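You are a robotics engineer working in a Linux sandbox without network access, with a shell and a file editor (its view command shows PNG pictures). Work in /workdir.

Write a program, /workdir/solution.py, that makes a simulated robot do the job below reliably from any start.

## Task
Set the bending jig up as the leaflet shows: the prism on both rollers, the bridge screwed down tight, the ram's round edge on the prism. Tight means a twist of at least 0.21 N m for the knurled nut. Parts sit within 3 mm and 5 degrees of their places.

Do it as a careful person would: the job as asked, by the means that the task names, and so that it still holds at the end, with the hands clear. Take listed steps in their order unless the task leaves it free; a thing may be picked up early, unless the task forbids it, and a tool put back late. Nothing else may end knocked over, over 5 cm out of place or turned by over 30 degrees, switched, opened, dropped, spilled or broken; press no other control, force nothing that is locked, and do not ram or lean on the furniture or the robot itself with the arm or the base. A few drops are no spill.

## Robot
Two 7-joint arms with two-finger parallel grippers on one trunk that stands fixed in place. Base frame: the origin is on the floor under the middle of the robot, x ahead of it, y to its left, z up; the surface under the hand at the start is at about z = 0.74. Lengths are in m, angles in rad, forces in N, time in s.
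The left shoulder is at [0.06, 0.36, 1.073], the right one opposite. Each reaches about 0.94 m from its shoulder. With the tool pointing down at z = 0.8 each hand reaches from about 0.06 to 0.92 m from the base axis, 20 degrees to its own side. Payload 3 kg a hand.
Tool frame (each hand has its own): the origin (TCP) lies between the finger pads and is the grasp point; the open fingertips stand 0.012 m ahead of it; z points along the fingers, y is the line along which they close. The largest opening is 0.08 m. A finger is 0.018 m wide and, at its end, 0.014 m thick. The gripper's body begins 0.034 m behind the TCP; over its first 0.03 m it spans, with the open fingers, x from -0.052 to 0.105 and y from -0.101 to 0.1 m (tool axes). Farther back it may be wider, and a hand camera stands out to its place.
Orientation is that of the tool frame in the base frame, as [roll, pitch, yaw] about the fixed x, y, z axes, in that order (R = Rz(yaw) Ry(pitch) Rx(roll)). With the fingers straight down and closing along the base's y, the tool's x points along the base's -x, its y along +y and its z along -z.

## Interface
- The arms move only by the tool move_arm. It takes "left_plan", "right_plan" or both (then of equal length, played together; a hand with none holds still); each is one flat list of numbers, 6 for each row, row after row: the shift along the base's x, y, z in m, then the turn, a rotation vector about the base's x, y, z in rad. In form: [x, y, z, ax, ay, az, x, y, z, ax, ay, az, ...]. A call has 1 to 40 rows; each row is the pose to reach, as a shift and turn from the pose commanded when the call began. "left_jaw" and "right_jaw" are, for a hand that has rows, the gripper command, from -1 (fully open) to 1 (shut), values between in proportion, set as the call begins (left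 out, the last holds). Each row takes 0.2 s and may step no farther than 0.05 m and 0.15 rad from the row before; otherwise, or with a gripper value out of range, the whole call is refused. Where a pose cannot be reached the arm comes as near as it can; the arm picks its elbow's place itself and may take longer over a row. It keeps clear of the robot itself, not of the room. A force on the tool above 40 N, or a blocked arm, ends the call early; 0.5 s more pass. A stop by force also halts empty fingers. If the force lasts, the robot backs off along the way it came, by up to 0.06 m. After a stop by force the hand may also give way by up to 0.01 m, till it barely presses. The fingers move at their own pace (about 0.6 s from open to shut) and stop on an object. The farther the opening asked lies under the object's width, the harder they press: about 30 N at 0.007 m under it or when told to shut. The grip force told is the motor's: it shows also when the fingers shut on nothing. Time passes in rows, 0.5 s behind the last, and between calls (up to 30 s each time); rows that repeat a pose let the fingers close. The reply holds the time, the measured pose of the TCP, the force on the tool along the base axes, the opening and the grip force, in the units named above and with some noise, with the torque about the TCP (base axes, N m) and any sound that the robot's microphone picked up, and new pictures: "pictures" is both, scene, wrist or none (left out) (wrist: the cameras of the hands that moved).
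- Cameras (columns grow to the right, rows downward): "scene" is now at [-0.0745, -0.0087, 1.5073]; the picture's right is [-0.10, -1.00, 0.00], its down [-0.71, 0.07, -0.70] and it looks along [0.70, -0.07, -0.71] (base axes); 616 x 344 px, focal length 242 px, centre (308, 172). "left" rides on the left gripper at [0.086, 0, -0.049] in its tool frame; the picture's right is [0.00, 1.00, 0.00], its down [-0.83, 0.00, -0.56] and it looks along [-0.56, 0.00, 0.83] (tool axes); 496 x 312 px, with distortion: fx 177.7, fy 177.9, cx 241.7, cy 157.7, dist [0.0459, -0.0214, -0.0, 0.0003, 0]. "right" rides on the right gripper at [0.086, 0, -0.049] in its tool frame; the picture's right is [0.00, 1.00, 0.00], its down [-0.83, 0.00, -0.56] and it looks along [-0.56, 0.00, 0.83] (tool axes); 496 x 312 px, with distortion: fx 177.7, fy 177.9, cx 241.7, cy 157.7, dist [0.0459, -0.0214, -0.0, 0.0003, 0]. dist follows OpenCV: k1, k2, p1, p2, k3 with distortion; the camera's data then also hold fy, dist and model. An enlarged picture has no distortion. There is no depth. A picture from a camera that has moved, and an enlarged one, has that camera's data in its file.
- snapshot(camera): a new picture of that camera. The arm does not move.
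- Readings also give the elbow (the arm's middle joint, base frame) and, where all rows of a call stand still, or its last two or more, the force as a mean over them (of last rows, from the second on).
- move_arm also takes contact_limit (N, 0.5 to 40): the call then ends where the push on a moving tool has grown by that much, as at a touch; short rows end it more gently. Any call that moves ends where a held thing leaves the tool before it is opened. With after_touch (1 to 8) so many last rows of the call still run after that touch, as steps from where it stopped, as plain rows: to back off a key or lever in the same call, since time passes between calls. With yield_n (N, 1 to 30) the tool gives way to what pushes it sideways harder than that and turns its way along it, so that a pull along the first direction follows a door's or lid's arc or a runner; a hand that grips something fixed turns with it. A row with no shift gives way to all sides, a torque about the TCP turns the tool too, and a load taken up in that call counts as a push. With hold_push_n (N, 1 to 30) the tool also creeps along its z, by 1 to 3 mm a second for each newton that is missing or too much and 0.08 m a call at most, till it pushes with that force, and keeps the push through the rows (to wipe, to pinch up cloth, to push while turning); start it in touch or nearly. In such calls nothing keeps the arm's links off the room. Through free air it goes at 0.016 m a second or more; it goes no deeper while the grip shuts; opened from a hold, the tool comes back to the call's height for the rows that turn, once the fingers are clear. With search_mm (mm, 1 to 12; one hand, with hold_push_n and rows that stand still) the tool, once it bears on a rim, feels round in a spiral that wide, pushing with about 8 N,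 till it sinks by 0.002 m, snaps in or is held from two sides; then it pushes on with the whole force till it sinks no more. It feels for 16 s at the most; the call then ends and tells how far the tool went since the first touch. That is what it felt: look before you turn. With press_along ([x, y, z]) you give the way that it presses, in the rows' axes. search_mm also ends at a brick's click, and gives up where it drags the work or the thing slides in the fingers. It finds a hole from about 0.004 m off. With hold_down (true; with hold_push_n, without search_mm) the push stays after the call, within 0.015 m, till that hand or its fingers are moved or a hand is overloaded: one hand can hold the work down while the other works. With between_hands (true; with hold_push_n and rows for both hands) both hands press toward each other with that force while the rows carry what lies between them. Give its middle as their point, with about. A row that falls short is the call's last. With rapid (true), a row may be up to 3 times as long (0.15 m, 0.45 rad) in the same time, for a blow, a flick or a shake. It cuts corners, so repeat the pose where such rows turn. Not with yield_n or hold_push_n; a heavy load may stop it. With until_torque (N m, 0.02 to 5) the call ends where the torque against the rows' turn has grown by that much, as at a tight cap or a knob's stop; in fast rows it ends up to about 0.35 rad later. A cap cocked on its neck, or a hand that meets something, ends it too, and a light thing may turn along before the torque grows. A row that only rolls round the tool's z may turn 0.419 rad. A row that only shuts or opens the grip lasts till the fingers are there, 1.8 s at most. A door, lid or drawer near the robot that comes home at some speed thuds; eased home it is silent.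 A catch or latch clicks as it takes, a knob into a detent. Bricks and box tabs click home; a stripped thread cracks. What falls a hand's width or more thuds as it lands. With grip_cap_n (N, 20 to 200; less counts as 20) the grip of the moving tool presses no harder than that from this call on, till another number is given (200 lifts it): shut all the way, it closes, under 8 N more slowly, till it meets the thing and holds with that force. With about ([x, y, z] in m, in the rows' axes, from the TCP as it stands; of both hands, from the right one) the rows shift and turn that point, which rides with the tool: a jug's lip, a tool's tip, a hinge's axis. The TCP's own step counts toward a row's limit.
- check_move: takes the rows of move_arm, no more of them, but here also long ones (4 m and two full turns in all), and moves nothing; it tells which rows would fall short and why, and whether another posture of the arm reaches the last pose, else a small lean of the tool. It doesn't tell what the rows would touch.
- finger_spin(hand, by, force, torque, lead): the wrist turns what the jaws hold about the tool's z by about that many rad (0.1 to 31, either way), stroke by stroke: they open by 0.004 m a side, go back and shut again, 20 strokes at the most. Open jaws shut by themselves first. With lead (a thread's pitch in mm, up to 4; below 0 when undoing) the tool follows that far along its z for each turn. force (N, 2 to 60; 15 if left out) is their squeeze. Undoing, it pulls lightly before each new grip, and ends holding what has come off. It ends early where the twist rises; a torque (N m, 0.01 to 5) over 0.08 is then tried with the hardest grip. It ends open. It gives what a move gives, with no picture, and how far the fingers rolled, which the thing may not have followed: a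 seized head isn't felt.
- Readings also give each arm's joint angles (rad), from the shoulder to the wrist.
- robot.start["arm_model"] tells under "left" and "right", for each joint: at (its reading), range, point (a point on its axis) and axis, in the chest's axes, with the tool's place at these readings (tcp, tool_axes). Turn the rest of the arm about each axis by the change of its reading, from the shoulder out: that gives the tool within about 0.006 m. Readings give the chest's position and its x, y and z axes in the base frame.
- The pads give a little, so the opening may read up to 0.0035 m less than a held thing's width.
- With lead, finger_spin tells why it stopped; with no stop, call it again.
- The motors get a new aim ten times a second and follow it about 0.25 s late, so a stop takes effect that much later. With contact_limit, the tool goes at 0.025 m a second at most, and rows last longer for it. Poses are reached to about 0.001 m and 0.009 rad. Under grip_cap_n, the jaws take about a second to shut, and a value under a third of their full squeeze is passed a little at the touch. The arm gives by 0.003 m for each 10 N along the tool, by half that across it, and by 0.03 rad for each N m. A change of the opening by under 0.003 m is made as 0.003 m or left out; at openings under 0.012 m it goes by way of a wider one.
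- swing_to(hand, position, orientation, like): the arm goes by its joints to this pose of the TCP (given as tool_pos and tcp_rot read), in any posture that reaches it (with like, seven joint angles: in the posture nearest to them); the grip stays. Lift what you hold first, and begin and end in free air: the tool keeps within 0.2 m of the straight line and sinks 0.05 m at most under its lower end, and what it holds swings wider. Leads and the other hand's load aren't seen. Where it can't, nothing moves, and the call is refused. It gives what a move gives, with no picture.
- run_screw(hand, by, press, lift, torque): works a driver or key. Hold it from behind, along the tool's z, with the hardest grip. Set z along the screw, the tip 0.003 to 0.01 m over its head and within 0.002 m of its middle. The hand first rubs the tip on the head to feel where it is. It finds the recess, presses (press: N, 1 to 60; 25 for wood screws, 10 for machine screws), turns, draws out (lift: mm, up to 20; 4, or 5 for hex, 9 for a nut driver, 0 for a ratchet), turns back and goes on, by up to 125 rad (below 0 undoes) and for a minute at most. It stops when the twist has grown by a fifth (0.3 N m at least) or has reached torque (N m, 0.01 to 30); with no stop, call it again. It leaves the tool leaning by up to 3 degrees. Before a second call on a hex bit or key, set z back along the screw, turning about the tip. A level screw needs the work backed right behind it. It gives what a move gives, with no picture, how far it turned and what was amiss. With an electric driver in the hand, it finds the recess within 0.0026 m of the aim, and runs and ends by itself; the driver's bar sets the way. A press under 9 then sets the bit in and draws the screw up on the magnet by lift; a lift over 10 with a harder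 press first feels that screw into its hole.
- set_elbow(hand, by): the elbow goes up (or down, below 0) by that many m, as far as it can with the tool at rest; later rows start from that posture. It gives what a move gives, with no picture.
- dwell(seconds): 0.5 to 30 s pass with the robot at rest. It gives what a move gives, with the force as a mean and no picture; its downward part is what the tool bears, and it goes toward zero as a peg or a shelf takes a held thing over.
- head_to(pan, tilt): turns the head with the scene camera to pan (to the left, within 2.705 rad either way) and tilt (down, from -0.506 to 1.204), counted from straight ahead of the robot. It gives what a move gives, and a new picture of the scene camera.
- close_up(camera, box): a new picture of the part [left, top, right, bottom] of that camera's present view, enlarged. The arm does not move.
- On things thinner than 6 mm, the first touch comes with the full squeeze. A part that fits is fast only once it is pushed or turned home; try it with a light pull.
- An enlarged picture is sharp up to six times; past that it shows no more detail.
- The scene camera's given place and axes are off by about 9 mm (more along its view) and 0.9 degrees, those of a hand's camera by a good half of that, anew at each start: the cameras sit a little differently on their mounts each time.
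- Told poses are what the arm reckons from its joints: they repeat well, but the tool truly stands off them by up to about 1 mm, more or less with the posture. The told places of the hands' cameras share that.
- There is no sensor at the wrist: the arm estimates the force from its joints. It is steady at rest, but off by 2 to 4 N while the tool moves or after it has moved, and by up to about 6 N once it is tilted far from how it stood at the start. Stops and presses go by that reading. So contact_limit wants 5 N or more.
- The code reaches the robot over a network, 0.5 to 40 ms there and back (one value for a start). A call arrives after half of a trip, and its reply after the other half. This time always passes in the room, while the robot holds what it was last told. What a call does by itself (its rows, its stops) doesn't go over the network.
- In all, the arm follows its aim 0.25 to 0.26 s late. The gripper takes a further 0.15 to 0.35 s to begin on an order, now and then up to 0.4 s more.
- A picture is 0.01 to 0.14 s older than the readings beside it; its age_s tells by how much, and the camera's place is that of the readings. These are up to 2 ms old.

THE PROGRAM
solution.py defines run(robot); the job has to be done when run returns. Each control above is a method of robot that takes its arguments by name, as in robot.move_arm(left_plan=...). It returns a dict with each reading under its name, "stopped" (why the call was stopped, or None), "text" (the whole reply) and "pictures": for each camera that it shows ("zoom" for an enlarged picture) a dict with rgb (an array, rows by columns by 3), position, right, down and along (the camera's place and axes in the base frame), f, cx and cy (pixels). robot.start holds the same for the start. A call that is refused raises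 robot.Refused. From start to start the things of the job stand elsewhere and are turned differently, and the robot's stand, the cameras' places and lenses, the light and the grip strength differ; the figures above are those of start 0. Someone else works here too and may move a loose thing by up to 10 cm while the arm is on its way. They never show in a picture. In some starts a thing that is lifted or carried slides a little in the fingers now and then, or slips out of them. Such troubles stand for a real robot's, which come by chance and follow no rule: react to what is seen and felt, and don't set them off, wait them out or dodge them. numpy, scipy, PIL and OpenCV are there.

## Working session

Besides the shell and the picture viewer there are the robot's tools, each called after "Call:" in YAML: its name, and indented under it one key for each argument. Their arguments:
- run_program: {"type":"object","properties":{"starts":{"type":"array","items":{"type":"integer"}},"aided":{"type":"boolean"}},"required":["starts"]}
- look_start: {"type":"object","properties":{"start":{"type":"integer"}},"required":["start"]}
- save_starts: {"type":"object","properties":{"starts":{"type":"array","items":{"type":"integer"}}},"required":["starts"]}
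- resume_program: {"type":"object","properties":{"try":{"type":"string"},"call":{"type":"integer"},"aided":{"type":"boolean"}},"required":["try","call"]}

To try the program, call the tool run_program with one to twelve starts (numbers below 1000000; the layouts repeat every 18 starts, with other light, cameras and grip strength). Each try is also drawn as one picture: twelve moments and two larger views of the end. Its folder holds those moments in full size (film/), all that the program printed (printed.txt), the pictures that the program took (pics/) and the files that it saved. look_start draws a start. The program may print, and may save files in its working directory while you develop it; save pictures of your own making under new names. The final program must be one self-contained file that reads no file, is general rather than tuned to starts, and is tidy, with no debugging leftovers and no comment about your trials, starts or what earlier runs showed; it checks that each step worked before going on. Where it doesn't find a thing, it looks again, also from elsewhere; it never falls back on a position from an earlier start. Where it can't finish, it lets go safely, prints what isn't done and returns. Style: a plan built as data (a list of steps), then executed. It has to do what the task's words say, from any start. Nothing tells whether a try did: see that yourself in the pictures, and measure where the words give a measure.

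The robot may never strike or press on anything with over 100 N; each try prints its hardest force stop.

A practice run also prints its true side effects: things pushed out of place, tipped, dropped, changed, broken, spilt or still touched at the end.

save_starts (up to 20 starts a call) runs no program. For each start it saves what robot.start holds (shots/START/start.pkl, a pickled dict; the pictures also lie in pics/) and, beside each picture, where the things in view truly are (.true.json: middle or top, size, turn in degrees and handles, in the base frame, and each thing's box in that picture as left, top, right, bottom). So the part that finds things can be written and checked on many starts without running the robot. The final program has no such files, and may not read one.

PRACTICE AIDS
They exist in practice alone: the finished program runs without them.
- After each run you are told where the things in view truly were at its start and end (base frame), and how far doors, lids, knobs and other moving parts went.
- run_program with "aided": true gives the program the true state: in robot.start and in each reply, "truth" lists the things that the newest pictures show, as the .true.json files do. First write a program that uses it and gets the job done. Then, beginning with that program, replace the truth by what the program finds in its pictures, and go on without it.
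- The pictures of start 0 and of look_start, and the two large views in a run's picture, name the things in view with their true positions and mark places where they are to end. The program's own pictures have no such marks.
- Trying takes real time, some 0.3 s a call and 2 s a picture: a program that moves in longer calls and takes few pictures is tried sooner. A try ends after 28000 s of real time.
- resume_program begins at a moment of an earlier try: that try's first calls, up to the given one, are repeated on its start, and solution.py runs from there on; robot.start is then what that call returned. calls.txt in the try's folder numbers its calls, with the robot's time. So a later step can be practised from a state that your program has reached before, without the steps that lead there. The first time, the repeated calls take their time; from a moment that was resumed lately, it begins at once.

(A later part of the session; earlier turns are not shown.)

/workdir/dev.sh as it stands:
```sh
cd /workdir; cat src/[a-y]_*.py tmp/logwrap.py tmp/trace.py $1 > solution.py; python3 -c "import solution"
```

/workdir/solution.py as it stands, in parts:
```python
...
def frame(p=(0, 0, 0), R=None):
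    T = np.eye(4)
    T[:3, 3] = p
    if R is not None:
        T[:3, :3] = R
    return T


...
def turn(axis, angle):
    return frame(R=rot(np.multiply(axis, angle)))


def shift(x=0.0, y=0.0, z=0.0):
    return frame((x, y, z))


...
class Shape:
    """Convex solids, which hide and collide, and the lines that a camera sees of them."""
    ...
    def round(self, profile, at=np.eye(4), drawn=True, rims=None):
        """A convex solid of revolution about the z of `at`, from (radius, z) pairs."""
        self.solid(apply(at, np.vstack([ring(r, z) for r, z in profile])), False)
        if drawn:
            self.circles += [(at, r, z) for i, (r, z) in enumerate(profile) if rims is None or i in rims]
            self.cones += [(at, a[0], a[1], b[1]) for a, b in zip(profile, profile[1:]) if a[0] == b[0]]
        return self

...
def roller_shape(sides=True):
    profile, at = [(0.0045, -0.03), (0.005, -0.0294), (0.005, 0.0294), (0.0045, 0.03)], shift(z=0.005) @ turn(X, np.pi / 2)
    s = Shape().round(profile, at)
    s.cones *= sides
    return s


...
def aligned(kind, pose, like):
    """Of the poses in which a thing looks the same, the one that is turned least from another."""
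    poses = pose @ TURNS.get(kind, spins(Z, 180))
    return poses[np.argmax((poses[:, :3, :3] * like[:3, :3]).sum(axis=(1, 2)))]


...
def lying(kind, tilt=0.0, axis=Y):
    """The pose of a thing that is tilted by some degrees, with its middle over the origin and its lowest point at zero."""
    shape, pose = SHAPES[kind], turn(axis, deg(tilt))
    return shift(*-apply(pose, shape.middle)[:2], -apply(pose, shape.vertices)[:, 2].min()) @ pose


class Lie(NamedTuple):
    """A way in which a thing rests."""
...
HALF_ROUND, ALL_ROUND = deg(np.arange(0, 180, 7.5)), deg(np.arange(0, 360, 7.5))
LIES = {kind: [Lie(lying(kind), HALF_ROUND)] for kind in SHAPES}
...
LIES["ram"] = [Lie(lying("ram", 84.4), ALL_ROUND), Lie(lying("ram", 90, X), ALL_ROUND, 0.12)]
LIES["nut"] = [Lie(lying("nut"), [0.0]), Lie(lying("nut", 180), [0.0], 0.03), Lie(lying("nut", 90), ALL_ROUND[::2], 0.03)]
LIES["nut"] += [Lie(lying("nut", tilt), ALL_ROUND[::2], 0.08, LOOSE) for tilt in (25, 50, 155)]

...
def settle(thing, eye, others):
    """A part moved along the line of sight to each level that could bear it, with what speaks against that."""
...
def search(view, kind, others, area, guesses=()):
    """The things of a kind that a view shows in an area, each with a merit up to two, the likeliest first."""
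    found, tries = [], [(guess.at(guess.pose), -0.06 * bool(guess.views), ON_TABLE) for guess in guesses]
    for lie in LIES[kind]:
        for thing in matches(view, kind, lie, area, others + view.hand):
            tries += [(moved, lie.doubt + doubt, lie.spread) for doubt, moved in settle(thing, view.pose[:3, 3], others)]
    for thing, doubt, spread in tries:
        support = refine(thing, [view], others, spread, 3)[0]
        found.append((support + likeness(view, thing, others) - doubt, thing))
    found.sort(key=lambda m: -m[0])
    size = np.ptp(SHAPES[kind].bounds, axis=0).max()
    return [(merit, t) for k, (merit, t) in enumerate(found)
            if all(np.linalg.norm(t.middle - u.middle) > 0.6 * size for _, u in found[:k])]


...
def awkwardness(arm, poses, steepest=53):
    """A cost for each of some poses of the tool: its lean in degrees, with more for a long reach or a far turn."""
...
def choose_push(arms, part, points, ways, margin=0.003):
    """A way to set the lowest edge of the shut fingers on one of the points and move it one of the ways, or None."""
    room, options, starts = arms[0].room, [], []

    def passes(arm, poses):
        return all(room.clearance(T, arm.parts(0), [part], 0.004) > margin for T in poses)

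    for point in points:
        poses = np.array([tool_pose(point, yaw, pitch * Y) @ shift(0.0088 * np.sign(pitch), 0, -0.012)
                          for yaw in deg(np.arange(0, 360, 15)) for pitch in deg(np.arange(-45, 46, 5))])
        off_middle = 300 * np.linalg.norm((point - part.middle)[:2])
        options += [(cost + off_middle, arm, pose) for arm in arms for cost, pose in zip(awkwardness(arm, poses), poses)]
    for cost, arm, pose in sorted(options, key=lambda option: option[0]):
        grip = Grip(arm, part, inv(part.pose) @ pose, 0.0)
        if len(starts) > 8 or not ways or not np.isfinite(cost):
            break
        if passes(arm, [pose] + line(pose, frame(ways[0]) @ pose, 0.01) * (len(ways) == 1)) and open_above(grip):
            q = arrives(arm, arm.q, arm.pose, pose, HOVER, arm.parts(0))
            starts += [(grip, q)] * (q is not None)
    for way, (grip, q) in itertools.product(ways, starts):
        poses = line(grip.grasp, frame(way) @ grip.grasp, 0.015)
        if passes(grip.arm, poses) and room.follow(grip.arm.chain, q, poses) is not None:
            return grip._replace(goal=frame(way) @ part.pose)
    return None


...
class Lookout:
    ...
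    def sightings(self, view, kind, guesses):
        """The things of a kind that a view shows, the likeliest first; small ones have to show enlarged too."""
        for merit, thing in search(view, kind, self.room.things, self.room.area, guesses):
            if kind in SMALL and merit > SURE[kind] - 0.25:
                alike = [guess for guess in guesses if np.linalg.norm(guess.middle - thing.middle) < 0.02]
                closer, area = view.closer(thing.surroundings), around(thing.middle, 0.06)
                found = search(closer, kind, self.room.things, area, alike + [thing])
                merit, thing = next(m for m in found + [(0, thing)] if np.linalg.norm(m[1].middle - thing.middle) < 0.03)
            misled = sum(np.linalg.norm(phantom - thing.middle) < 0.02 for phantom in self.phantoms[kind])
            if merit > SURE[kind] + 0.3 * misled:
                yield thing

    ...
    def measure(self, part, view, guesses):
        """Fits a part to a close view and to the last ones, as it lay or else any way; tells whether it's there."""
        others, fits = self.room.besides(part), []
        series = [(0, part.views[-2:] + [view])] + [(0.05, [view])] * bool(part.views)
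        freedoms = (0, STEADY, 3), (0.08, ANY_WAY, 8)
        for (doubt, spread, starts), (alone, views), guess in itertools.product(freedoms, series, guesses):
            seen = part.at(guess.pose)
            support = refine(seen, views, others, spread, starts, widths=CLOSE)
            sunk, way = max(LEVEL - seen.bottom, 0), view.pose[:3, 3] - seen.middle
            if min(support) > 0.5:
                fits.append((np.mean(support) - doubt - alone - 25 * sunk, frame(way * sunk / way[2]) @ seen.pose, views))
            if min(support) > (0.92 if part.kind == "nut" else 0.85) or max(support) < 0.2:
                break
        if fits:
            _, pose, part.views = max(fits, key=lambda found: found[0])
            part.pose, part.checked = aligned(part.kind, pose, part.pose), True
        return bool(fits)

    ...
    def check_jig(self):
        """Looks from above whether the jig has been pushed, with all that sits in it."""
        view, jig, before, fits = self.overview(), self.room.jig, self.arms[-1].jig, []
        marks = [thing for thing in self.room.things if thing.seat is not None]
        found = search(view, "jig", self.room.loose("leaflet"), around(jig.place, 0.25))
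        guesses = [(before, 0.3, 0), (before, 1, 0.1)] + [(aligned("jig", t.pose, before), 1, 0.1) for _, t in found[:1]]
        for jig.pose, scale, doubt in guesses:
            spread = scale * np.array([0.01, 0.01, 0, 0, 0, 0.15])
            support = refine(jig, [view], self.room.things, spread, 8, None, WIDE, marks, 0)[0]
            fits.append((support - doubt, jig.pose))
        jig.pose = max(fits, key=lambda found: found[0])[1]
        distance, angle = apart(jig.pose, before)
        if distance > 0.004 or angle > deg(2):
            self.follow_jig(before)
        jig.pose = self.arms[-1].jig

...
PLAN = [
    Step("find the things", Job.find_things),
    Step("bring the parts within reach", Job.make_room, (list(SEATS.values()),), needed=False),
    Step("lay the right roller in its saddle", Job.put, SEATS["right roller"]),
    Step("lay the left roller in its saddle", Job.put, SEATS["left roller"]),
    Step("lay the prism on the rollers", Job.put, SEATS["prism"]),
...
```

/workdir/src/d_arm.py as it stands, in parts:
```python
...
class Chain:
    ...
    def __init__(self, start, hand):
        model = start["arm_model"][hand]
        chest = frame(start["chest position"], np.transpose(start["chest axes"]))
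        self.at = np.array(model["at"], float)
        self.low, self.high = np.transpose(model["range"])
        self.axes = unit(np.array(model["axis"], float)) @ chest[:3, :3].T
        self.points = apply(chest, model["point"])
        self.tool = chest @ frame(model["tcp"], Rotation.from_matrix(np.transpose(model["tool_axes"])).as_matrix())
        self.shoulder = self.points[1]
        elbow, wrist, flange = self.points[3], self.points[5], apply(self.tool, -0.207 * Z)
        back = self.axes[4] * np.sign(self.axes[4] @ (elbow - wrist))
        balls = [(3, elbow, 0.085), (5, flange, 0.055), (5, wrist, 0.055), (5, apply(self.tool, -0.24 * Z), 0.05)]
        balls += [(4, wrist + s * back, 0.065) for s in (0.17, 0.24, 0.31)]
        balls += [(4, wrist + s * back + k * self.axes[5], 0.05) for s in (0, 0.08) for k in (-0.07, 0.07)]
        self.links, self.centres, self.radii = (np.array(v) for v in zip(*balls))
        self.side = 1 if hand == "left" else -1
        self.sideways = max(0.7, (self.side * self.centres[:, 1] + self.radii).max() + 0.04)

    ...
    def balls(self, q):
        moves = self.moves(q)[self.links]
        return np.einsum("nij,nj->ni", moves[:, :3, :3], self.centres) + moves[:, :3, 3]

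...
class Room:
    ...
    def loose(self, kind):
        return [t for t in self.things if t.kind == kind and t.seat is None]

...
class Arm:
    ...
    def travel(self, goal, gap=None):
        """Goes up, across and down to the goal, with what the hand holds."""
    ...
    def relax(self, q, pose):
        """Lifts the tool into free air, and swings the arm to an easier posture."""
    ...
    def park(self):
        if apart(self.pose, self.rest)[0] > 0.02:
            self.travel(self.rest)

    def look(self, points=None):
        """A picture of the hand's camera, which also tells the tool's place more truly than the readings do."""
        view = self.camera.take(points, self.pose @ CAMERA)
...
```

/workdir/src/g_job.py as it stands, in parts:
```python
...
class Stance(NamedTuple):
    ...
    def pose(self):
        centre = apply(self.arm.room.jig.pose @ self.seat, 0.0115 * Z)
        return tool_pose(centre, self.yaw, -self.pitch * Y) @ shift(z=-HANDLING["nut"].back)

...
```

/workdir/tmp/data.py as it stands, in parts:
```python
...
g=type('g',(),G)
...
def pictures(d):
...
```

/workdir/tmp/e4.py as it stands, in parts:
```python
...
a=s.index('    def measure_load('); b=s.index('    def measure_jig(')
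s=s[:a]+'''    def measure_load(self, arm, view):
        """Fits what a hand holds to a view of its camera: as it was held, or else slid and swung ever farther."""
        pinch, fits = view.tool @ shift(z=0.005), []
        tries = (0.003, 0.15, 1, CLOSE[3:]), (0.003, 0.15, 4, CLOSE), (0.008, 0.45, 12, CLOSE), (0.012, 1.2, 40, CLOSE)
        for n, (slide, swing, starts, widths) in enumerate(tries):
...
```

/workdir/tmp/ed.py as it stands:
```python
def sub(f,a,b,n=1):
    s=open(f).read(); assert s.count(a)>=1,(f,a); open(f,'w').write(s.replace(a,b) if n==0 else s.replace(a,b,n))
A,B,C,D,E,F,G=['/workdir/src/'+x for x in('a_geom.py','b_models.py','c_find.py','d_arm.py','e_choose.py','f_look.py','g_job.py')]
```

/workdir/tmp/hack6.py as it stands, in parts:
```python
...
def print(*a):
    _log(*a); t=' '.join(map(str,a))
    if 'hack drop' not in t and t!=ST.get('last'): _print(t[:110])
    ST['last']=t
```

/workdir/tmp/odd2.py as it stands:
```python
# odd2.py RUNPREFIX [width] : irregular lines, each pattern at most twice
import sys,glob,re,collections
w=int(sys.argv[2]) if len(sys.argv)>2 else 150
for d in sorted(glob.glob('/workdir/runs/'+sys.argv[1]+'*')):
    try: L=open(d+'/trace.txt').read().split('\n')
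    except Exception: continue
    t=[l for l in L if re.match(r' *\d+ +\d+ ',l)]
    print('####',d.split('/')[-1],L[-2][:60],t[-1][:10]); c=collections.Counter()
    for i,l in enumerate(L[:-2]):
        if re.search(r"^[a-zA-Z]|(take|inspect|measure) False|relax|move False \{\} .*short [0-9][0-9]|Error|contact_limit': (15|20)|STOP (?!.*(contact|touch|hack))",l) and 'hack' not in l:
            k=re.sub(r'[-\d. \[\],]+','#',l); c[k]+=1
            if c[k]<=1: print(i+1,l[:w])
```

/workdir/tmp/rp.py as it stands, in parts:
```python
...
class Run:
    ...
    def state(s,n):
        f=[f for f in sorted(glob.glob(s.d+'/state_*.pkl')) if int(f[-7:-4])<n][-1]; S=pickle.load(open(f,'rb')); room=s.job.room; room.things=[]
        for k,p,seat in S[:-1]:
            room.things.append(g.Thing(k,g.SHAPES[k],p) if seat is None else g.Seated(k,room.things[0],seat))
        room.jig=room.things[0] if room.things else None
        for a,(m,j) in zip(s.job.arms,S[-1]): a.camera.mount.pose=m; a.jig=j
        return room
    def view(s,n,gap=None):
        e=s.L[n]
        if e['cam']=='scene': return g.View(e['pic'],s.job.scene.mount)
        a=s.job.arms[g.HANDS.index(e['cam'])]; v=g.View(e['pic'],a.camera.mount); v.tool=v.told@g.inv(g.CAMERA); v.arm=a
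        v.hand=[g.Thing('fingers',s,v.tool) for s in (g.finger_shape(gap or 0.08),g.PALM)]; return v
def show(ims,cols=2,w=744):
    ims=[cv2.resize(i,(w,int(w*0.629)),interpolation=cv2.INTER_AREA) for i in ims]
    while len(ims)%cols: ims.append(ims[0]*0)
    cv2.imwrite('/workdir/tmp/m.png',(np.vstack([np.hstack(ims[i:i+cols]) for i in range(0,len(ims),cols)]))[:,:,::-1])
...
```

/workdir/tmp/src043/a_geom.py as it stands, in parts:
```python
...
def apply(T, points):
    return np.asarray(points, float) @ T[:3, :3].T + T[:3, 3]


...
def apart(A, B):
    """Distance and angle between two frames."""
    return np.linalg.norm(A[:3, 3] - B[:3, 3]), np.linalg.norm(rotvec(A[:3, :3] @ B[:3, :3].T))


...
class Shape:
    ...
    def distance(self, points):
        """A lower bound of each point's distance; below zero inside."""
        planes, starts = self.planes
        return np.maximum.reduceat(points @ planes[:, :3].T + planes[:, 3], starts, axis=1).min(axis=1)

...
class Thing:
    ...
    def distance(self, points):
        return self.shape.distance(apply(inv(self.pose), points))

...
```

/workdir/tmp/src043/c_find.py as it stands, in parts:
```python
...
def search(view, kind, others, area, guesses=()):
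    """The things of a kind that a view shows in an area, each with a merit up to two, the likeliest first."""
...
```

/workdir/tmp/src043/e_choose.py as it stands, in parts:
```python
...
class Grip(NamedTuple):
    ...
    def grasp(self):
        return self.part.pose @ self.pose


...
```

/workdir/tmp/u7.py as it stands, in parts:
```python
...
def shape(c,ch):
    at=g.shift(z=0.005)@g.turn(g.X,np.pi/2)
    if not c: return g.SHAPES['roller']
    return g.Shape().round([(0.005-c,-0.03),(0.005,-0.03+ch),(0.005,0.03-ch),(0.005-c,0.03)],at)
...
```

```bash
cd /workdir && python3 tmp/odd2.py 044 170 | grep -v "relax" | cut -c1-175; grep -h ELBOW runs/044*/trace.txt | awk '{print $4,$5,$6,$7,$8}' | sort -k3 | head -20
```

```text
#### 044_start158 The jig is set up.  383  608 
38    [42 t=102] STOP stopped in row 14 (right hand): the force on the tool changed by as much as was asked; the
59    [64 t=136] STOP stopped in row 9 (left hand): the force on the tool changed by as much as was asked; the c
95    [110 t=194] STOP stopped in row 11 (left hand): the force on the tool changed by as much as was asked; the 
#### 044_start159 The jig is set up.  452  881 
39    [36 t=118] STOP stopped in row 20 (right hand): the force on the tool changed by as much as was asked; the
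41   37  126  move True {'hold_push_n': 12, 'press_along': [0, 0, -1], 'contact_limit': 20} rows 37 at [772.2, -219.1, 768.3] yaw -15 lean 10 short 3.8 mm 0.01 F [ 1.   2.5 
80   87  198 inspect False roller [710.0, 41.3, 783.6] yaw -90 tilt 7 err [1.0, 1.3, 3.6] tilt 90 
81 lay the left roller in its saddle: the roller doesn't sit right
106    [114 t=250] STOP stopped in row 9 (left hand): the force on the tool changed by as much as was asked; the c
140    [162 t=324] STOP stopped in row 23 (left hand): the force on the tool changed by as much as was asked; the 
243    [407 t=791] STOP stopped in row 33 (right hand): the held thing left the tool; the commanded pose is now th
245  407  791   move False {} rows 48 at [630.0, -125.9, 990.2] yaw -15 lean 60 short 144.2 mm 1.37 F [-0.5  4.3  3. ] T [ 0.   -0.2   0.49] q [0.19 1.09 0.05 0.68 0.52 2.29 
246 stand the ram on the prism: the right arm stopped on its way (stopped in row 33 (right hand): the held thing left the tool; the commanded pose is now the measured one)
259    [421 t=818] STOP stopped in row 5 (right hand): the held thing left the tool; the commanded pose is now the
261 stand the ram on the prism: the ram didn't come up (stopped in row 5 (right hand): the held thing left the tool; the commanded pose is now the measured one)
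#### 044_start160 The jig is set up.  432  659 
43    [42 t=96] STOP stopped in row 9 (left hand): the force on the tool changed by as much as was asked; the c
88    [102 t=176] STOP stopped in row 5 (left hand): the held thing left the tool; the commanded pose is now the 
89  102  176  move False {} rows 7 at [473.9, -129.7, 799.9] yaw -71 lean 0 short 26.1 mm 0.01 F [-0.4 -1.3 -1.6] T [ 0.06 -0.24 -0.04] q [ 0.82  0.67  0.05  1.85 -0.04  0.6
90 set the bridge on the posts: the bridge didn't come up (stopped in row 5 (left hand): the held thing left the tool; the commanded pose is now the measured one)
111 set the bridge on the posts: the left arm stopped on its way (stopped in row 6 (left hand): the held thing left the tool; the commanded pose is now the measured one)
134    [147 t=270] STOP stopped in row 23 (left hand): the force on the tool changed by as much as was asked; the 
#### 044_start161 The jig is set up.  428  709 
36    [33 t=84] STOP stopped in row 8 (left hand): the held thing left the tool; the commanded pose is now the 
38 lay the right roller in its saddle: the roller didn't come up (stopped in row 8 (left hand): the held thing left the tool; the commanded pose is now the measured one)
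58   52  124  move False {} rows 8 at [576.9, 253.9, 814.6] yaw -2 lean 0 short 24.8 mm 0.00 F [-0.3 -0.9  2.2] T [ 0.02 -0.06 -0.17] q [ 0.3   0.4  -0.09  2.29  0.08  0.45 
101    [103 t=203] STOP stopped in row 9 (left hand): the force on the tool changed by as much as was asked; the c
135    [150 t=274] STOP stopped in row 23 (right hand): the force on the tool changed by as much as was asked; the
153    [174 t=314] STOP stopped in row 10 (left hand): the force on the tool changed by as much as was asked; the 
#### 044_start162 The jig is set up.  504  806 
54    [58 t=121] STOP stopped in row 4 (left hand): the held thing left the tool; the commanded pose is now the 
56   58  121   move False {} rows 13 at [671.5, 167.3, 890.4] yaw -8 lean 1 short 171.0 mm 0.13 F [-0.3 -1.2 -1.5] T [ 0.19 -0.01 -0.13] q [ 0.4   0.51 -0.1   1.84  0.07  0.
57 lay the left roller in its saddle: the left arm stopped on its way (stopped in row 4 (left hand): the held thing left the tool; the commanded pose is now the measured one
82    [85 t=170] STOP stopped in row 6 (left hand): the force on the tool changed by as much as was asked; the c
98  108  194 inspect False roller [756.2, 40.3, 783.4] yaw -90 tilt 7 err [-0.8, 0.3, 3.4] tilt 90 
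99 lay the left roller in its saddle: the roller doesn't sit right
156    [181 t=314] STOP stopped in row 23 (right hand): the force on the tool changed by as much as was asked; the
238    [388 t=626] STOP stopped in row 10 (left hand): the force on the tool changed by as much as was asked; the 
#### 044_start163 The jig is set up.  418  679 
43    [42 t=96] STOP stopped in row 9 (left hand): the force on the tool changed by as much as was asked; the c
100    [118 t=215] STOP stopped in row 23 (left hand): the force on the tool changed by as much as was asked; the 
217    [391 t=631] STOP stopped in row 19 (right hand): the held thing left the tool; the commanded pose is now th
219  391  631   move False {} rows 35 at [576.0, -50.8, 990.0] yaw -18 lean 45 short 165.0 mm 1.43 F [-0.3  0.2  1.2] T [ 0.17 -0.22 -0.15] q [-0.03  0.7   0.55  1.4   0.2   
220 stand the ram on the prism: the right arm stopped on its way (stopped in row 19 (right hand): the held thing left the tool; the commanded pose is now the measured one)
#### 044_start164 The jig is set up.  432  746 
54    [58 t=118] STOP stopped in row 5 (left hand): the held thing left the tool; the commanded pose is now the 
56   58  118   move False {} rows 12 at [611.1, 170.5, 889.8] yaw -8 lean 0 short 120.4 mm 0.14 F [ 1.1 -2.9  0.3] T [0.25 0.15 0.05] q [ 0.48  0.36 -0.15  2.1   0.09  0.69 
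57 lay the left roller in its saddle: the left arm stopped on its way (stopped in row 5 (left hand): the held thing left the tool; the commanded pose is now the measured one
85    [88 t=168] STOP stopped in row 9 (left hand): the force on the tool changed by as much as was asked; the c
103    [112 t=209] STOP stopped in row 11 (right hand): the force on the tool changed by as much as was asked; the
134    [151 t=265] STOP stopped in row 4 (right hand): the held thing left the tool; the commanded pose is now the
137 set a nut on the far post: the right arm stopped on its way (stopped in row 4 (right hand): the held thing left the tool; the commanded pose is now the measured one)
202    [293 t=510] STOP stopped in row 14 (left hand): the held thing left the tool; the commanded pose is now the
205 set a nut on the near post: the left arm stopped on its way (stopped in row 14 (left hand): the held thing left the tool; the commanded pose is now the measured one)
228    [320 t=562] STOP stopped in row 10 (left hand): the force on the tool changed by as much as was asked; the 
#### 044_start165 The jig is set up.  362  583 
43    [42 t=100] STOP stopped in row 9 (left hand): the force on the tool changed by as much as was asked; the c
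79    [89 t=172] STOP stopped in row 11 (right hand): the force on the tool changed by as much as was asked; the
#### 044_start166 The jig is set up.  411  638 
41    [40 t=96] STOP stopped in row 21 (right hand): the force on the tool changed by as much as was asked; the
43   41   98  move True {'hold_push_n': 12, 'press_along': [0, 0, -1], 'contact_limit': 20} rows 9 at [773.0, -54.8, 770.0] yaw 45 lean 11 short 3.9 mm 0.01 F [ 4.7  3.3 12.
44   42  100  move False {} rows 8 at [769.8, -57.1, 830.7] yaw 45 lean 9 short 10.1 mm 0.01 F [ 0.6  0.5 -1.4] T [-0.01  0.18 -0.01] q [ 0.1   0.98  0.4   1.31 -0.37  0.78 
87    [101 t=192] STOP stopped in row 6 (left hand): the force on the tool changed by as much as was asked; the c
#### 044_start167 The jig is set up.  525  845 
36    [36 t=92] STOP stopped in row 21 (right hand): the force on the tool changed by as much as was asked; the
38   37   96  move True {'hold_push_n': 12, 'press_along': [0, 0, -1], 'contact_limit': 20} rows 21 at [863.2, -247.6, 772.5] yaw 15 lean 21 short 2.5 mm 0.01 F [ 1.7  0.6 1
134    [163 t=281] STOP stopped in row 3 (left hand): the held thing left the tool; the commanded pose is now the 
135  163  281   move False {} rows 11 at [604.4, 184.3, 901.7] yaw -15 lean 10 short 279.0 mm 0.26 F [ 2.7  2.  -0.7] T [-0.1   0.38 -0.17] q [ 0.42  0.26 -0.1   2.27  0.04  
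136 set a nut on the far post: the left arm stopped on its way (stopped in row 3 (left hand): the held thing left the tool; the commanded pose is now the measured one)
223 set a nut on the near post: the left arm stopped on its way (stopped in row 7 (left hand): the held thing left the tool; the commanded pose is now the measured one)
246    [393 t=661] STOP stopped in row 6 (right hand): the force on the tool changed by as much as was asked; the 
#### 044_start168 The jig is set up.  387  648 
66    [73 t=162] STOP stopped in row 9 (left hand): the force on the tool changed by as much as was asked; the c
100    [120 t=233] STOP stopped in row 23 (right hand): the force on the tool changed by as much as was asked; the
164    [250 t=429] STOP stopped in row 10 (left hand): the force on the tool changed by as much as was asked; the 
187 screw the near nut tight: the jig has shifted
211    [355 t=602] STOP stopped in row 15 (right hand): the arm was blocked (forearm on something outside); the co
214  357  604 take False gap 63.1 
#### 044_start169 The jig is set up.  387  626 
43    [42 t=100] STOP stopped in row 14 (right hand): the force on the tool changed by as much as was asked; the
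59    [64 t=134] STOP stopped in row 9 (left hand): the force on the tool changed by as much as was asked; the c
left [-0.0342, 0.4708, 1.3651] move
```

```bash
cd /workdir && awk '/===== screw the near/{f=1} /===== stand the ram/{f=0} f' runs/044_start168/trace.txt | grep -v "^      " | cut -c1-230
```

```text
 255  434 ===== screw the near nut tight
 255  434 choose_stance right [30.  0.] 
 259  447 measure_jig [0.87, 0.98] d [-0.5, -0.4, -0.1, -0.3, -0.2, 0.0] err [1.0, -1.1, -0.1] tilt 0 tool [711.3, -113.7, 913.6] yaw 30 lean 0 
 263  454 follow_nut gap 38.2 [0.99] h 7.7 d [-2.5 -1.3] 
 268  460 stroke turn 5.0 met None grip 38.0 
 270  464 follow_nut gap 37.7 [0.99] h 6.7 d [-4.  -1.8] 
 275  471 stroke turn 5.0 met None grip 37.5 
 277  475 follow_nut gap 37.4 [0.98] h 5.5 d [-4.2 -1.6] 
 282  482 stroke turn 5.0 met None grip 38.4 
 284  486 follow_nut gap 38.4 [0.97] h 4.6 d [-4.8 -2.4] 
 289  493 stroke turn 5.0 met None grip 37.6 
 291  496 follow_nut gap 37.7 [0.98] h 3.3 d [-5.3 -2.7] 
 296  505 stroke turn 5.0 met None grip 38.3 
 298  508 follow_nut gap 37.7 [0.94] h 2.5 d [-6.1 -2.6] 
 303  516 stroke turn 5.0 met None grip 37.8 
 305  520 follow_nut gap 38.2 [0.97] h 1.1 d [-6.1 -3.1] 
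 311  529 stroke turn 3.4 met 2.2 grip 38.2 
screw the near nut tight: the jig has shifted
 313  531 recover > 
 316  542  check_jig [0.88] jig [754.0, -111.1, 810.0] yaw -87 tilt 0 err [-4.0, -1.1, 0.0] tilt 0 
 318  542  survey 
 318  542 recover done 
 318  542 ===== screw the near nut tight
 318  542 choose_stance right [30.  0.] 
 321  554 measure_jig [0.86, 0.96] d [-0.2, -0.7, -0.5, -0.2, -0.1, -0.1] err [0.6, -0.8, -0.5] tilt 0 tool [705.5, -113.8, 913.5] yaw 30 lean 0 
 325  560 follow_nut gap 37.4 [0.98] h 0.6 d [-3.6 -1. ] 
 331  569 stroke turn 5.0 met 4.6 grip 38.4 
 333  572 follow_nut gap 38.2 [0.97] h -0.2 d [-3.8 -1.1] 
 339  579 stroke turn 1.2 met 0.0 grip 38.1 
 341  581 follow_nut gap 38.2 [0.98] h -0.0 d [-3.9 -0.3] 
 347  590 stroke turn 1.6 met 0.4 grip 37.4 
 350  592  measure_jig [0.89, 1.0] d [-0.3, -1.4, -0.2, 0.1, -0.1, -0.0] err [-0.5, -0.8, -0.2] tilt 0 tool [700.5, -114.4, 918.1] yaw 100 lean 1 
 350  592  misfit 0.6 mm 0.9 deg [-0.2  0.5 -0.2] sup [0.97, 0.99] 
 350  592 inspect True  
```

```bash
cd /workdir && awk '/===== stand the ram/{f=1} f' runs/044_start168/trace.txt | grep -v "^      " | cut -c1-260; sed -n 10,32p runs/044_start168/trace.txt | cut -c1-150; ls runs/044_start168/film
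```

```text
 350  592 ===== stand the ram on the prism
 350  592 choose_grip right [798.8, -277.3, 758.9] yaw 126 lean 19 > [752.7, -117.4, 891.8] yaw 93 lean 65 op 64  
 353  596  measure True [0.99] ram [811.9, -296.9, 749.7] yaw 125 tilt 84 err [-0.1, -1.9, -0.3] tilt 84 
 353  596 hover True 
   [355 t=602] STOP stopped in row 15 (right hand): the arm was blocked (forearm on something outside); the co
 355  602  move False {'contact_limit': 8.0} rows 15 at [795.0, -279.9, 780.3] yaw 125 lean 20 short 21.7 mm 0.01 F [ 1.3  0.2 -0.2] T [0.2  0.28 0.  ] q [-2.33 -1.2   2.29  1.45  0.72  0.7  -2.31] 
 356  602  measure True [0.98, 0.97] ram [811.7, -297.0, 749.7] yaw 125 tilt 84 err [-0.3, -2.0, -0.3] tilt 84 
 357  604 take False gap 63.1 
 357  604 choose_grip right [797.5, -277.0, 758.9] yaw 125 lean 19 > [752.9, -117.7, 892.0] yaw 93 lean 65 op 64  
 360  605  measure True [0.99, 0.96, 0.99] ram [811.7, -297.0, 749.7] yaw 125 tilt 85 err [-0.3, -2.0, -0.3] tilt 84 
 360  605 hover True 
   [362 t=612] STOP stopped in row 14 (right hand): the arm was blocked (forearm on something outside); the co
 362  612  move False {'contact_limit': 8.0} rows 14 at [795.2, -280.3, 780.2] yaw 125 lean 20 short 21.6 mm 0.01 F [-0.3 -0.3  0.1] T [0.26 0.01 0.09] q [-2.33 -1.2   2.29  1.45  0.72  0.7  -2.31] 
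 363  612  measure True [0.95, 0.98, 0.95] ram [811.7, -297.0, 749.7] yaw 125 tilt 85 err [-0.3, -2.0, -0.3] tilt 84 
 364  613 take False gap 63.1 
 364  613 choose_grip right [799.7, -280.2, 759.2] yaw -54 lean 10 > [752.9, -118.3, 888.1] yaw -87 lean 95 op 64  
 367  619  measure True [0.98, 0.95, 0.74] ram [811.8, -297.1, 749.8] yaw 126 tilt 84 err [-0.2, -2.1, -0.2] tilt 84 
 367  619 hover True 
 370  625  measure True [0.92, 0.86, 0.79] ram [812.0, -297.3, 749.9] yaw 124 tilt 84 err [-0.0, -2.3, -0.1] tilt 84 
 374  630  measure_load [0.91] [-62.2, 0.4, 2.3, 121.5, -0.3, 132.4] err [0.7, -2.8, 0.0] tilt 84 
 374  630 take True gap 43.7 
 377  635   measure_load [0.9] [-62.0, 0.3, 2.2, 121.6, -0.4, 132.5] err [-0.1, -1.8, -1.5] tilt 1 
 377  635   measure_jig [0.9, 0.85] d [1.1, 0.2, -0.2, -0.0, 0.0, 0.1] err [-0.1, -2.0, -0.2] tilt 0 tool [753.4, -119.1, 941.5] yaw -87 lean 95 
 379  637   measure_load [0.92] [-62.1, 0.3, 2.2, 121.6, -0.4, 132.5] err [-0.2, -1.6, -2.1] tilt 0 
 379  637   measure_jig [0.92, 0.85] d [0.5, 0.2, -0.5, -0.0, 0.0, 0.1] err [-0.2, -1.4, -0.5] tilt 0 tool [753.1, -119.3, 929.9] yaw -88 lean 95 
 380  638  aim [753.2, -119.0, 889.2] yaw -88 lean 95 
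 382  644 insert [753.1, -118.9, 889.2] yaw -87 lean 95 F [ 0.6  1.8 -3.6] 
 387  648  measure_jig [0.84, 0.98] d [1.1, 0.0, -0.3, -0.1, 0.2, 0.1] err [-0.2, -2.1, -0.3] tilt 0 tool [753.0, -118.7, 939.5] yaw -87 lean 95 
 387  648  misfit 1.9 mm 1.4 deg [-0.2  1.  -1.6] sup [0.87, 0.92] 
 387  648 inspect True  
 387  648 ===== take the hands clear
The jig is set up.
      board [759.1, 125.3, 750.0] yaw -87 tilt 0 
      holder [796.5, -402.6, 754.0] yaw 90 tilt 0 
      prism [624.1, -102.9, 760.0] yaw 103 tilt 0 err [1.1, -1.9, 0.0] tilt 0
      bridge [550.3, -278.6, 749.0] yaw 42 tilt 0 err [2.3, -3.6, 0.0] tilt 0
      ram [813.8, -297.1, 749.7] yaw 130 tilt 84 err [1.8, -2.1, -0.3] tilt 84
      nut [631.1, 74.8, 747.5] yaw 0 tilt 0 err [-0.9, -2.2, 0.5] tilt 0
      nut [838.2, 140.4, 752.3] yaw -15 tilt 49 err [-6.8, -2.6, 2.3] tilt 38
      roller [722.8, 154.9, 760.8] yaw 93 tilt 0 err [-2.2, -2.1, -0.2] tilt 90
      roller [726.2, 93.5, 760.8] yaw 92 tilt 0 err [-1.8, -1.5, -0.2] tilt 90 (cpu 19)
  24   50 ===== bring the parts within reach
  24   50 choose_grip right [722.2, 152.1, 770.6] yaw 1 lean 21 > [757.2, -161.6, 790.3] yaw -0 lean 5 op 20  
  24   50 choose_grip right [726.2, 92.0, 769.2] yaw 2 lean 10 > [758.1, -161.6, 788.3] yaw -0 lean 0 op 30  
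  24   50 choose_grip left [721.5, 155.6, 769.2] yaw 2 lean 10 > [756.8, -61.6, 788.2] yaw -0 lean 10 op 30  
  24   50 choose_grip right [725.5, 93.5, 769.3] yaw 2 lean 5 > [757.5, -61.6, 788.3] yaw -0 lean 5 op 30  
  24   50 choose_grip right [616.2, -70.3, 768.0] yaw 102 lean 0 > [758.2, -80.6, 812.5] yaw 90 lean 0 op 60  
  24   50 choose_grip right [547.6, -275.7, 756.0] yaw -48 lean 0 > [758.2, -111.6, 860.3] yaw -0 lean 0 op 52  
  24   50 choose_grip right [631.0, 76.7, 755.0] yaw 30 lean 0 > [806.2, -111.7, 885.5] yaw 15 lean 0 op 48  
  24   50 choose_grip NONE 
  24   50 study > 
  27   79  measure True [0.97] nut [844.5, 144.0, 750.8] yaw -14 tilt 38 err [-0.5, 1.0, 0.8] tilt 38 
  30   91  measure True [0.97, 0.97] nut [844.4, 144.0, 751.1] yaw -14 tilt 39 err [-0.6, 1.0, 1.1] tilt 38 
  30   91 study done (cpu 16)
  30   91 choose_grip right [631.4, 76.6, 755.0] yaw 30 lean 0 > [805.6, -108.9, 885.5] yaw 15 lean 0 op 48  
00_0s.png
01_30s.png
02_63s.png
03_103s.png
04_131s.png
05_167s.png
06_217s.png
07_279s.png
08_349s.png
09_431s.png
10_542s.png
11_656s.png
```

```bash
cd /workdir/tmp && cat > w3.py <<'EOF'
from rp import *
np.set_printoptions(precision=3,suppress=True,linewidth=200)
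r=Run('044_start168'); a=r.job.arms[1]; ch=a.chain; room=r.state(355)
for t in room.things: print(t.kind,t.middle)
q=np.array([-2.33,-1.2,2.29,1.45,0.72,0.7,-2.31])
b=ch.balls(q); lf=room.loose('leaflet')[0]
print(np.c_[b,ch.radii,lf.distance(b)-ch.radii]); print(g.apply(lf.pose,lf.shape.vertices))
print(ch.pose(q))
show([r.view(n).rgb for n in (352,356,359,363)])
EOF
OMP_NUM_THREADS=1 python3 w3.py
```

```text
jig [ 0.753 -0.111  0.81 ]
leaflet [ 0.98  -0.11   0.873]
roller [ 0.755 -0.161  0.78 ]
roller [ 0.75  -0.061  0.78 ]
prism [ 0.753 -0.111  0.804]
bridge [ 0.752 -0.111  0.853]
nut [ 0.8   -0.109  0.87 ]
nut [ 0.704 -0.113  0.87 ]
board [0.76  0.124 0.75 ]
holder [ 0.795 -0.402  0.754]
ram [ 0.813 -0.297  0.75 ]
[[ 0.321 -0.175  1.137  0.085  0.579]
 [ 0.752 -0.224  0.976  0.055  0.149]
 [ 0.667 -0.216  0.955  0.055  0.222]
 [ 0.745 -0.215  1.007  0.05   0.171]
 [ 0.534 -0.172  1.052  0.065  0.37 ]
 [ 0.479 -0.154  1.091  0.065  0.435]
 [ 0.425 -0.135  1.131  0.065  0.5  ]
 [ 0.657 -0.283  0.972  0.05   0.242]
 [ 0.677 -0.149  0.939  0.05   0.213]
 [ 0.594 -0.262  1.018  0.05   0.316]
 [ 0.615 -0.128  0.984  0.05   0.287]]
[[ 1.072 -0.321  0.74 ]
 [ 0.884 -0.319  0.74 ]
 [ 1.077  0.099  0.74 ]
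 [ 0.889  0.101  0.74 ]
 [ 0.978 -0.32   1.005]
 [ 0.983  0.1    1.005]]
[[ 0.544 -0.813  0.208  0.795]
 [-0.767 -0.582 -0.268 -0.279]
 [ 0.339 -0.014 -0.941  0.782]
 [ 0.     0.     0.     1.   ]]
```

View /workdir/runs/044_start168/film.png

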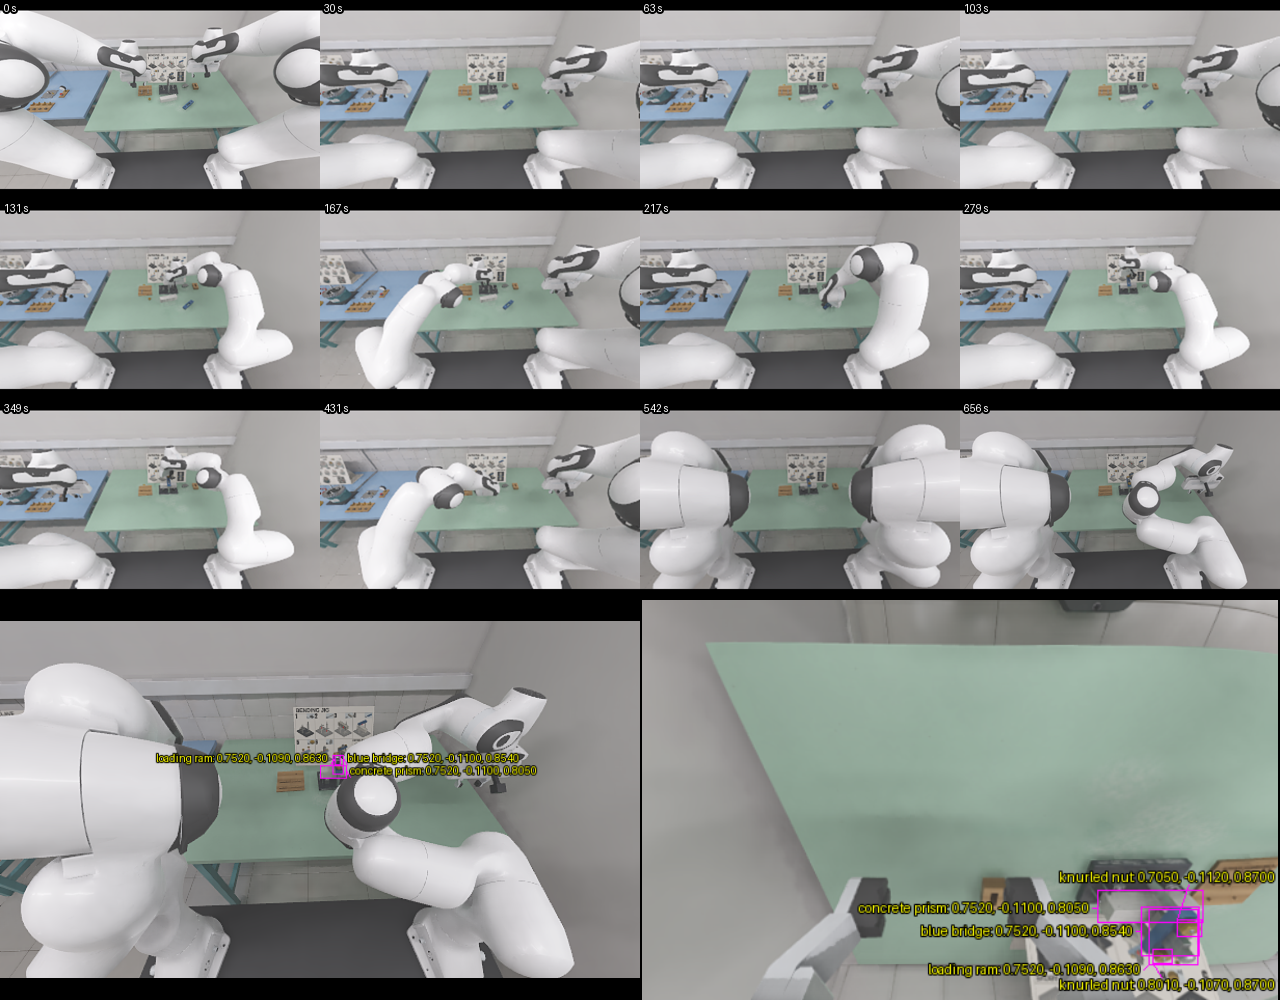

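```bash
cd /workdir/tmp && python3 - <<'EOF'
from ed import *
sub(D,'''        balls += [(4, wrist + s * back + k * self.axes[5], 0.05) for s in (0, 0.08) for k in (-0.07, 0.07)]
''','''        balls += [(4, wrist + s * back + k * self.axes[5], r) for s, r in ((0, 0.062), (0.08, 0.05))
                  for k in (-0.08, 0.08)]
''')
sub(D,'''        if apart(self.pose, self.rest)[0] > 0.02:
            self.travel(self.rest)
''','''        if apart(self.pose, self.rest)[0] > 0.02:
            self.travel(self.rest)
            if abs(self.q[2]) > 0.6:
                self.relax(*self.home)
''')
EOF
(OMP_NUM_THREADS=1 python3 p1.py 0 1 2 3 4 5 6 7 8 > p1_b1.txt & OMP_NUM_THREADS=1 python3 p1.py 9 10 11 12 13 14 15 16 17 > p1_b2.txt; wait); diff <(cat p1_a1.txt p1_a2.txt | sed 's/ [0-9]*s$//') <(cat p1_b1.txt p1_b2.txt | sed 's/ [0-9]*s$//') | cut -c1-330; grep -h relax ../runs/044*/trace.txt | cut -c1-150; grep -h "left the tool" -A2 ../runs/0{29,33,34,44}*/trace.txt | grep "move False" | awk '{print $7,$9,$10,$11,$15,$17}' | tr -d '[],' | sort -k4 -n | column -c 200 | head -40
```

```text
15c15
< 14 RELAY bridge r 88/9>15/9 [-2. -1. 20.] | :: | rol l -8/0>0/0 | rol l -8/0>0/0 | pri l -57/0>-90/0 | bri r 15/0>0/0 | nut l -0/0>-30/0 | nut l -150/10>-30/10 | ram r 53/0>-90/85
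---
> 14 RELAY bridge r 88/9>15/9 [-2. -1. 20.] | RELAY nut l -15/10>-30/10 [-1.  0. 17.] | :: | rol l -8/0>0/0 | rol l -8/0>0/0 | pri l -57/0>-90/0 | bri r 15/0>0/0 | nut l -0/0>-30/0 | nut l -30/0>-30/0 | ram r 53/0>-90/85grep: ../runs/029*/trace.txt: No such file or directory
grep: ../runs/033*/trace.txt: No such file or directory
bash: column: command not found
```

```bash
cd /workdir && ls runs | sed 's/_start.*//' | uniq -c | tr '\n' ' '; python3 - <<'EOF'
import glob,re,numpy as np
for f in sorted(glob.glob('runs/0[234]*/trace.txt')):
    s=open(f).read()
    if 'hack' in s: continue
    L=s.split('\n'); jig=re.findall(r'jig \[([-\d.]+), ([-\d.]+)',s)
    if not jig: continue
    jig=np.array(jig[0],float); step=''; grasp=None
    for i,l in enumerate(L):
        if '=====' in l: step=l.split('=====')[1][:22]
        m=re.search(r'choose_grip \w+ \[([-\d.]+), ([-\d.]+), ([-\d.]+)',l)
        if m: grasp=np.array(m.groups(),float)
        if 'STOP' in l and 'left the tool' in l:
            m=next((re.search(r'at \[([-\d.]+), ([-\d.]+), ([-\d.]+)\] yaw \S+ lean (\d+)',x) for x in L[i+1:i+4] if 'move False' in x),None)
            if m:
                p=np.array(m.groups()[:3],float); d=p[:2]-jig
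                print(f[5:18],step,'up %3.0f across %3.0f | from jig %4.0f %4.0f %s'%(p[2]-grasp[2],np.linalg.norm((p-grasp)[:2]),*d,'NEAR' if abs(d[0])<100 and abs(d[1])<130 else ''))
EOF
```

```text
      1 002       1 003       1 004       1 005       1 006       1 007       3 008       2 009       1 010       1 011       1 012       4 013      12 014       2 015      10 016       2 017       4 018       8 019      12 020      12 021      12 022      12 023       1 024       1 025      12 026       1 027       1 028       1 029       1 030       1 031       1 032       4 033      12 034       1 035       1 036       1 037       1 038       1 039       1 040       1 041       1 042       8 043      12 044 020_start12/t  stand the ram on the  up  58 across   0 | from jig  123 -358 
020_start16/t  stand the ram on the  up 179 across 256 | from jig -211  -33 
020_start20/t  set a nut on the near up  46 across   1 | from jig  -11  298 
020_start27/t  lay the right roller  up 121 across  60 | from jig    2  192 
020_start3/tr  lay the prism on the  up 172 across  80 | from jig -128 -133 
020_start3/tr  stand the ram on the  up 235 across  40 | from jig -173   -5 
021_start36/t  set the bridge on the up  38 across   2 | from jig   15 -196 
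021_start40/t  stand the ram on the  up 235 across   8 | from jig  110 -165 
021_start42/t  lay the prism on the  up  39 across   0 | from jig -140   47 
021_start42/t  set a nut on the far  up 157 across  94 | from jig  -61  125 NEAR
021_start42/t  set a nut on the far  up  46 across   1 | from jig -271  222 
021_start48/t  lay the right roller  up  46 across   3 | from jig -126  262 
021_start48/t  set the bridge on the up  58 across   1 | from jig  -10 -161 
021_start5/tr  lay the right roller  up 121 across  59 | from jig  -27  116 NEAR
021_start5/tr  set a nut on the far  up 156 across  48 | from jig -201  130 
021_start5/tr  set a nut on the near up  35 across   1 | from jig -274   94 
021_start50/t  set the bridge on the up 158 across 114 | from jig -209 -246 
021_start50/t  set the bridge on the up 156 across   6 | from jig -239 -287 
022_start48/t  lay the left roller i up  50 across   1 | from jig -136  202 
022_start5/tr  set a nut on the far  up  39 across   4 | from jig -206  231 
022_start5/tr  stand the ram on the  up 234 across  16 | from jig -203 -115 
022_start50/t  lay the right roller  up  52 across   1 | from jig    8  262 
022_start50/t  lay the prism on the  up  41 across   3 | from jig -235 -124 
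022_start55/t  stand the ram on the  up 235 across  14 | from jig -299 -179 
022_start57/t  lay the right roller  up  70 across   4 | from jig -136  286 
022_start57/t  lay the prism on the  up 172 across 109 | from jig -109 -135 
022_start57/t  set a nut on the far  up  44 across   3 | from jig  -72  288 
022_start63/t  lay the prism on the  up 166 across   3 | from jig  -62 -222 
022_start63/t  set a nut on the far  up  70 across   1 | from jig  -81  309 
022_start64/t  stand the ram on the  up  48 across   2 | from jig  -13 -370 
022_start64/t  stand the ram on the  up 181 across   3 | from jig  -14 -370 
034_start144/  lay the right roller  up 168 across 358 | from jig   43  -53 NEAR
034_start144/  lay the right roller  up  61 across   1 | from jig  -78  227 
034_start145/  lay the left roller i up 120 across 101 | from jig  -26  113 NEAR
034_start147/  set a nut on the near up 157 across  52 | from jig  -69    4 NEAR
034_start150/  set a nut on the near up 151 across 192 | from jig    1   88 NEAR
034_start154/  stand the ram on the  up 186 across  66 | from jig  -12 -311 
044_start159/  stand the ram on the  up 235 across 303 | from jig  -39 -102 NEAR
044_start159/  stand the ram on the  up  40 across   2 | from jig -271 -113 
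044_start160/  set the bridge on the up  44 across   1 | from jig -232 -170 
044_start160/  set the bridge on the up 157 across  58 | from jig -181 -134 
044_start161/  lay the right roller  up  62 across   2 | from jig  -57  260 
044_start161/  lay the right roller  up  45 across   6 | from jig  -57  261 
044_start162/  lay the left roller i up 121 across  66 | from jig  -73  173 
044_start163/  stand the ram on the  up 235 across 172 | from jig -100  -77 NEAR
044_start164/  lay the left roller i up 120 across  82 | from jig  -33  132 
044_start164/  set a nut on the far  up 156 across  23 | from jig    4 -114 NEAR
044_start164/  set a nut on the near up 155 across 164 | from jig  -16  132 
044_start167/  set a nut on the far  up 145 across   2 | from jig -162  197 
044_start167/  set a nut on the near up 156 across  22 | from jig  -91   17 NEAR
```

```bash
cd /workdir/tmp && python3 - <<'EOF'
from ed import *
sub(B,'''    profile, at = [(0.0045, -0.03), (0.005, -0.0294), (0.005, 0.0294), (0.0045, 0.03)], shift(z=0.005) @ turn(X, np.pi / 2)
    s = Shape().round(profile, at)
''','''    profile = [(0.0045, -0.03), (0.005, -0.0294), (0.005, 0.0294), (0.0045, 0.03)]
    s = Shape().round(profile, shift(z=0.005) @ turn(X, np.pi / 2))
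''')
sub(C,'''"""The pose of a thing that is tilted by some degrees, with its middle over the origin and its lowest point at zero."""''',
'''"""The pose of a thing tilted by some degrees, with its middle over the origin and its lowest point at zero."""''')
sub(C,'''LIES["nut"] = [Lie(lying("nut"), [0.0]), Lie(lying("nut", 180), [0.0], 0.03), Lie(lying("nut", 90), ALL_ROUND[::2], 0.03)]
''','''LIES["nut"] = [Lie(lying("nut"), [0.0]), Lie(lying("nut", 180), [0.0], 0.03)]
LIES["nut"] += [Lie(lying("nut", 90), ALL_ROUND[::2], 0.03)]
''')
sub(C,'''            tries += [(moved, lie.doubt + doubt, lie.spread) for doubt, moved in settle(thing, view.pose[:3, 3], others)]
''','''            levels = settle(thing, view.pose[:3, 3], others)
            tries += [(moved, lie.doubt + doubt, lie.spread) for doubt, moved in levels]
''')
sub(E,'''        options += [(cost + off_middle, arm, pose) for arm in arms for cost, pose in zip(awkwardness(arm, poses), poses)]
''','''        for arm in arms:
            options += [(cost + off_middle, arm, pose) for cost, pose in zip(awkwardness(arm, poses), poses)]
''')
sub(F,'''                found = search(closer, kind, self.room.things, area, alike + [thing])
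                merit, thing = next(m for m in found + [(0, thing)] if np.linalg.norm(m[1].middle - thing.middle) < 0.03)
''','''                found = search(closer, kind, self.room.things, area, alike + [thing]) + [(0, thing)]
                merit, thing = next(m for m in found if np.linalg.norm(m[1].middle - thing.middle) < 0.03)
''')
sub(F,'''                fits.append((np.mean(support) - doubt - alone - 25 * sunk, frame(way * sunk / way[2]) @ seen.pose, views))
''','''                merit = np.mean(support) - doubt - alone - 25 * sunk
                fits.append((merit, frame(way * sunk / way[2]) @ seen.pose, views))
''')
sub(F,'''        guesses = [(before, 0.3, 0), (before, 1, 0.1)] + [(aligned("jig", t.pose, before), 1, 0.1) for _, t in found[:1]]
''','''        guesses = [(before, 0.3, 0), (before, 1, 0.1)]
        guesses += [(aligned("jig", seen.pose, before), 1, 0.1) for _, seen in found[:1]]
''')
s=open(A).read()
if not s.startswith('"""'):
    open(A,'w').write('''"""Sets the bending jig up: rollers, prism, bridge, two nuts screwed tight, and the ram.

Things are found by fitting their shapes to the cameras' pictures. Grips and ways are chosen against a model of the
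table and the arms. PLAN, at the end, lists the steps; each is checked, and done anew after a mishap.
"""
'''+s)
EOF
cd .. && sh dev.sh && awk 'length>120{print FILENAME":"FNR": "length}' src/*.py; python3 -m pyflakes solution.py 2>/dev/null | head
```

```text
(no output)
```

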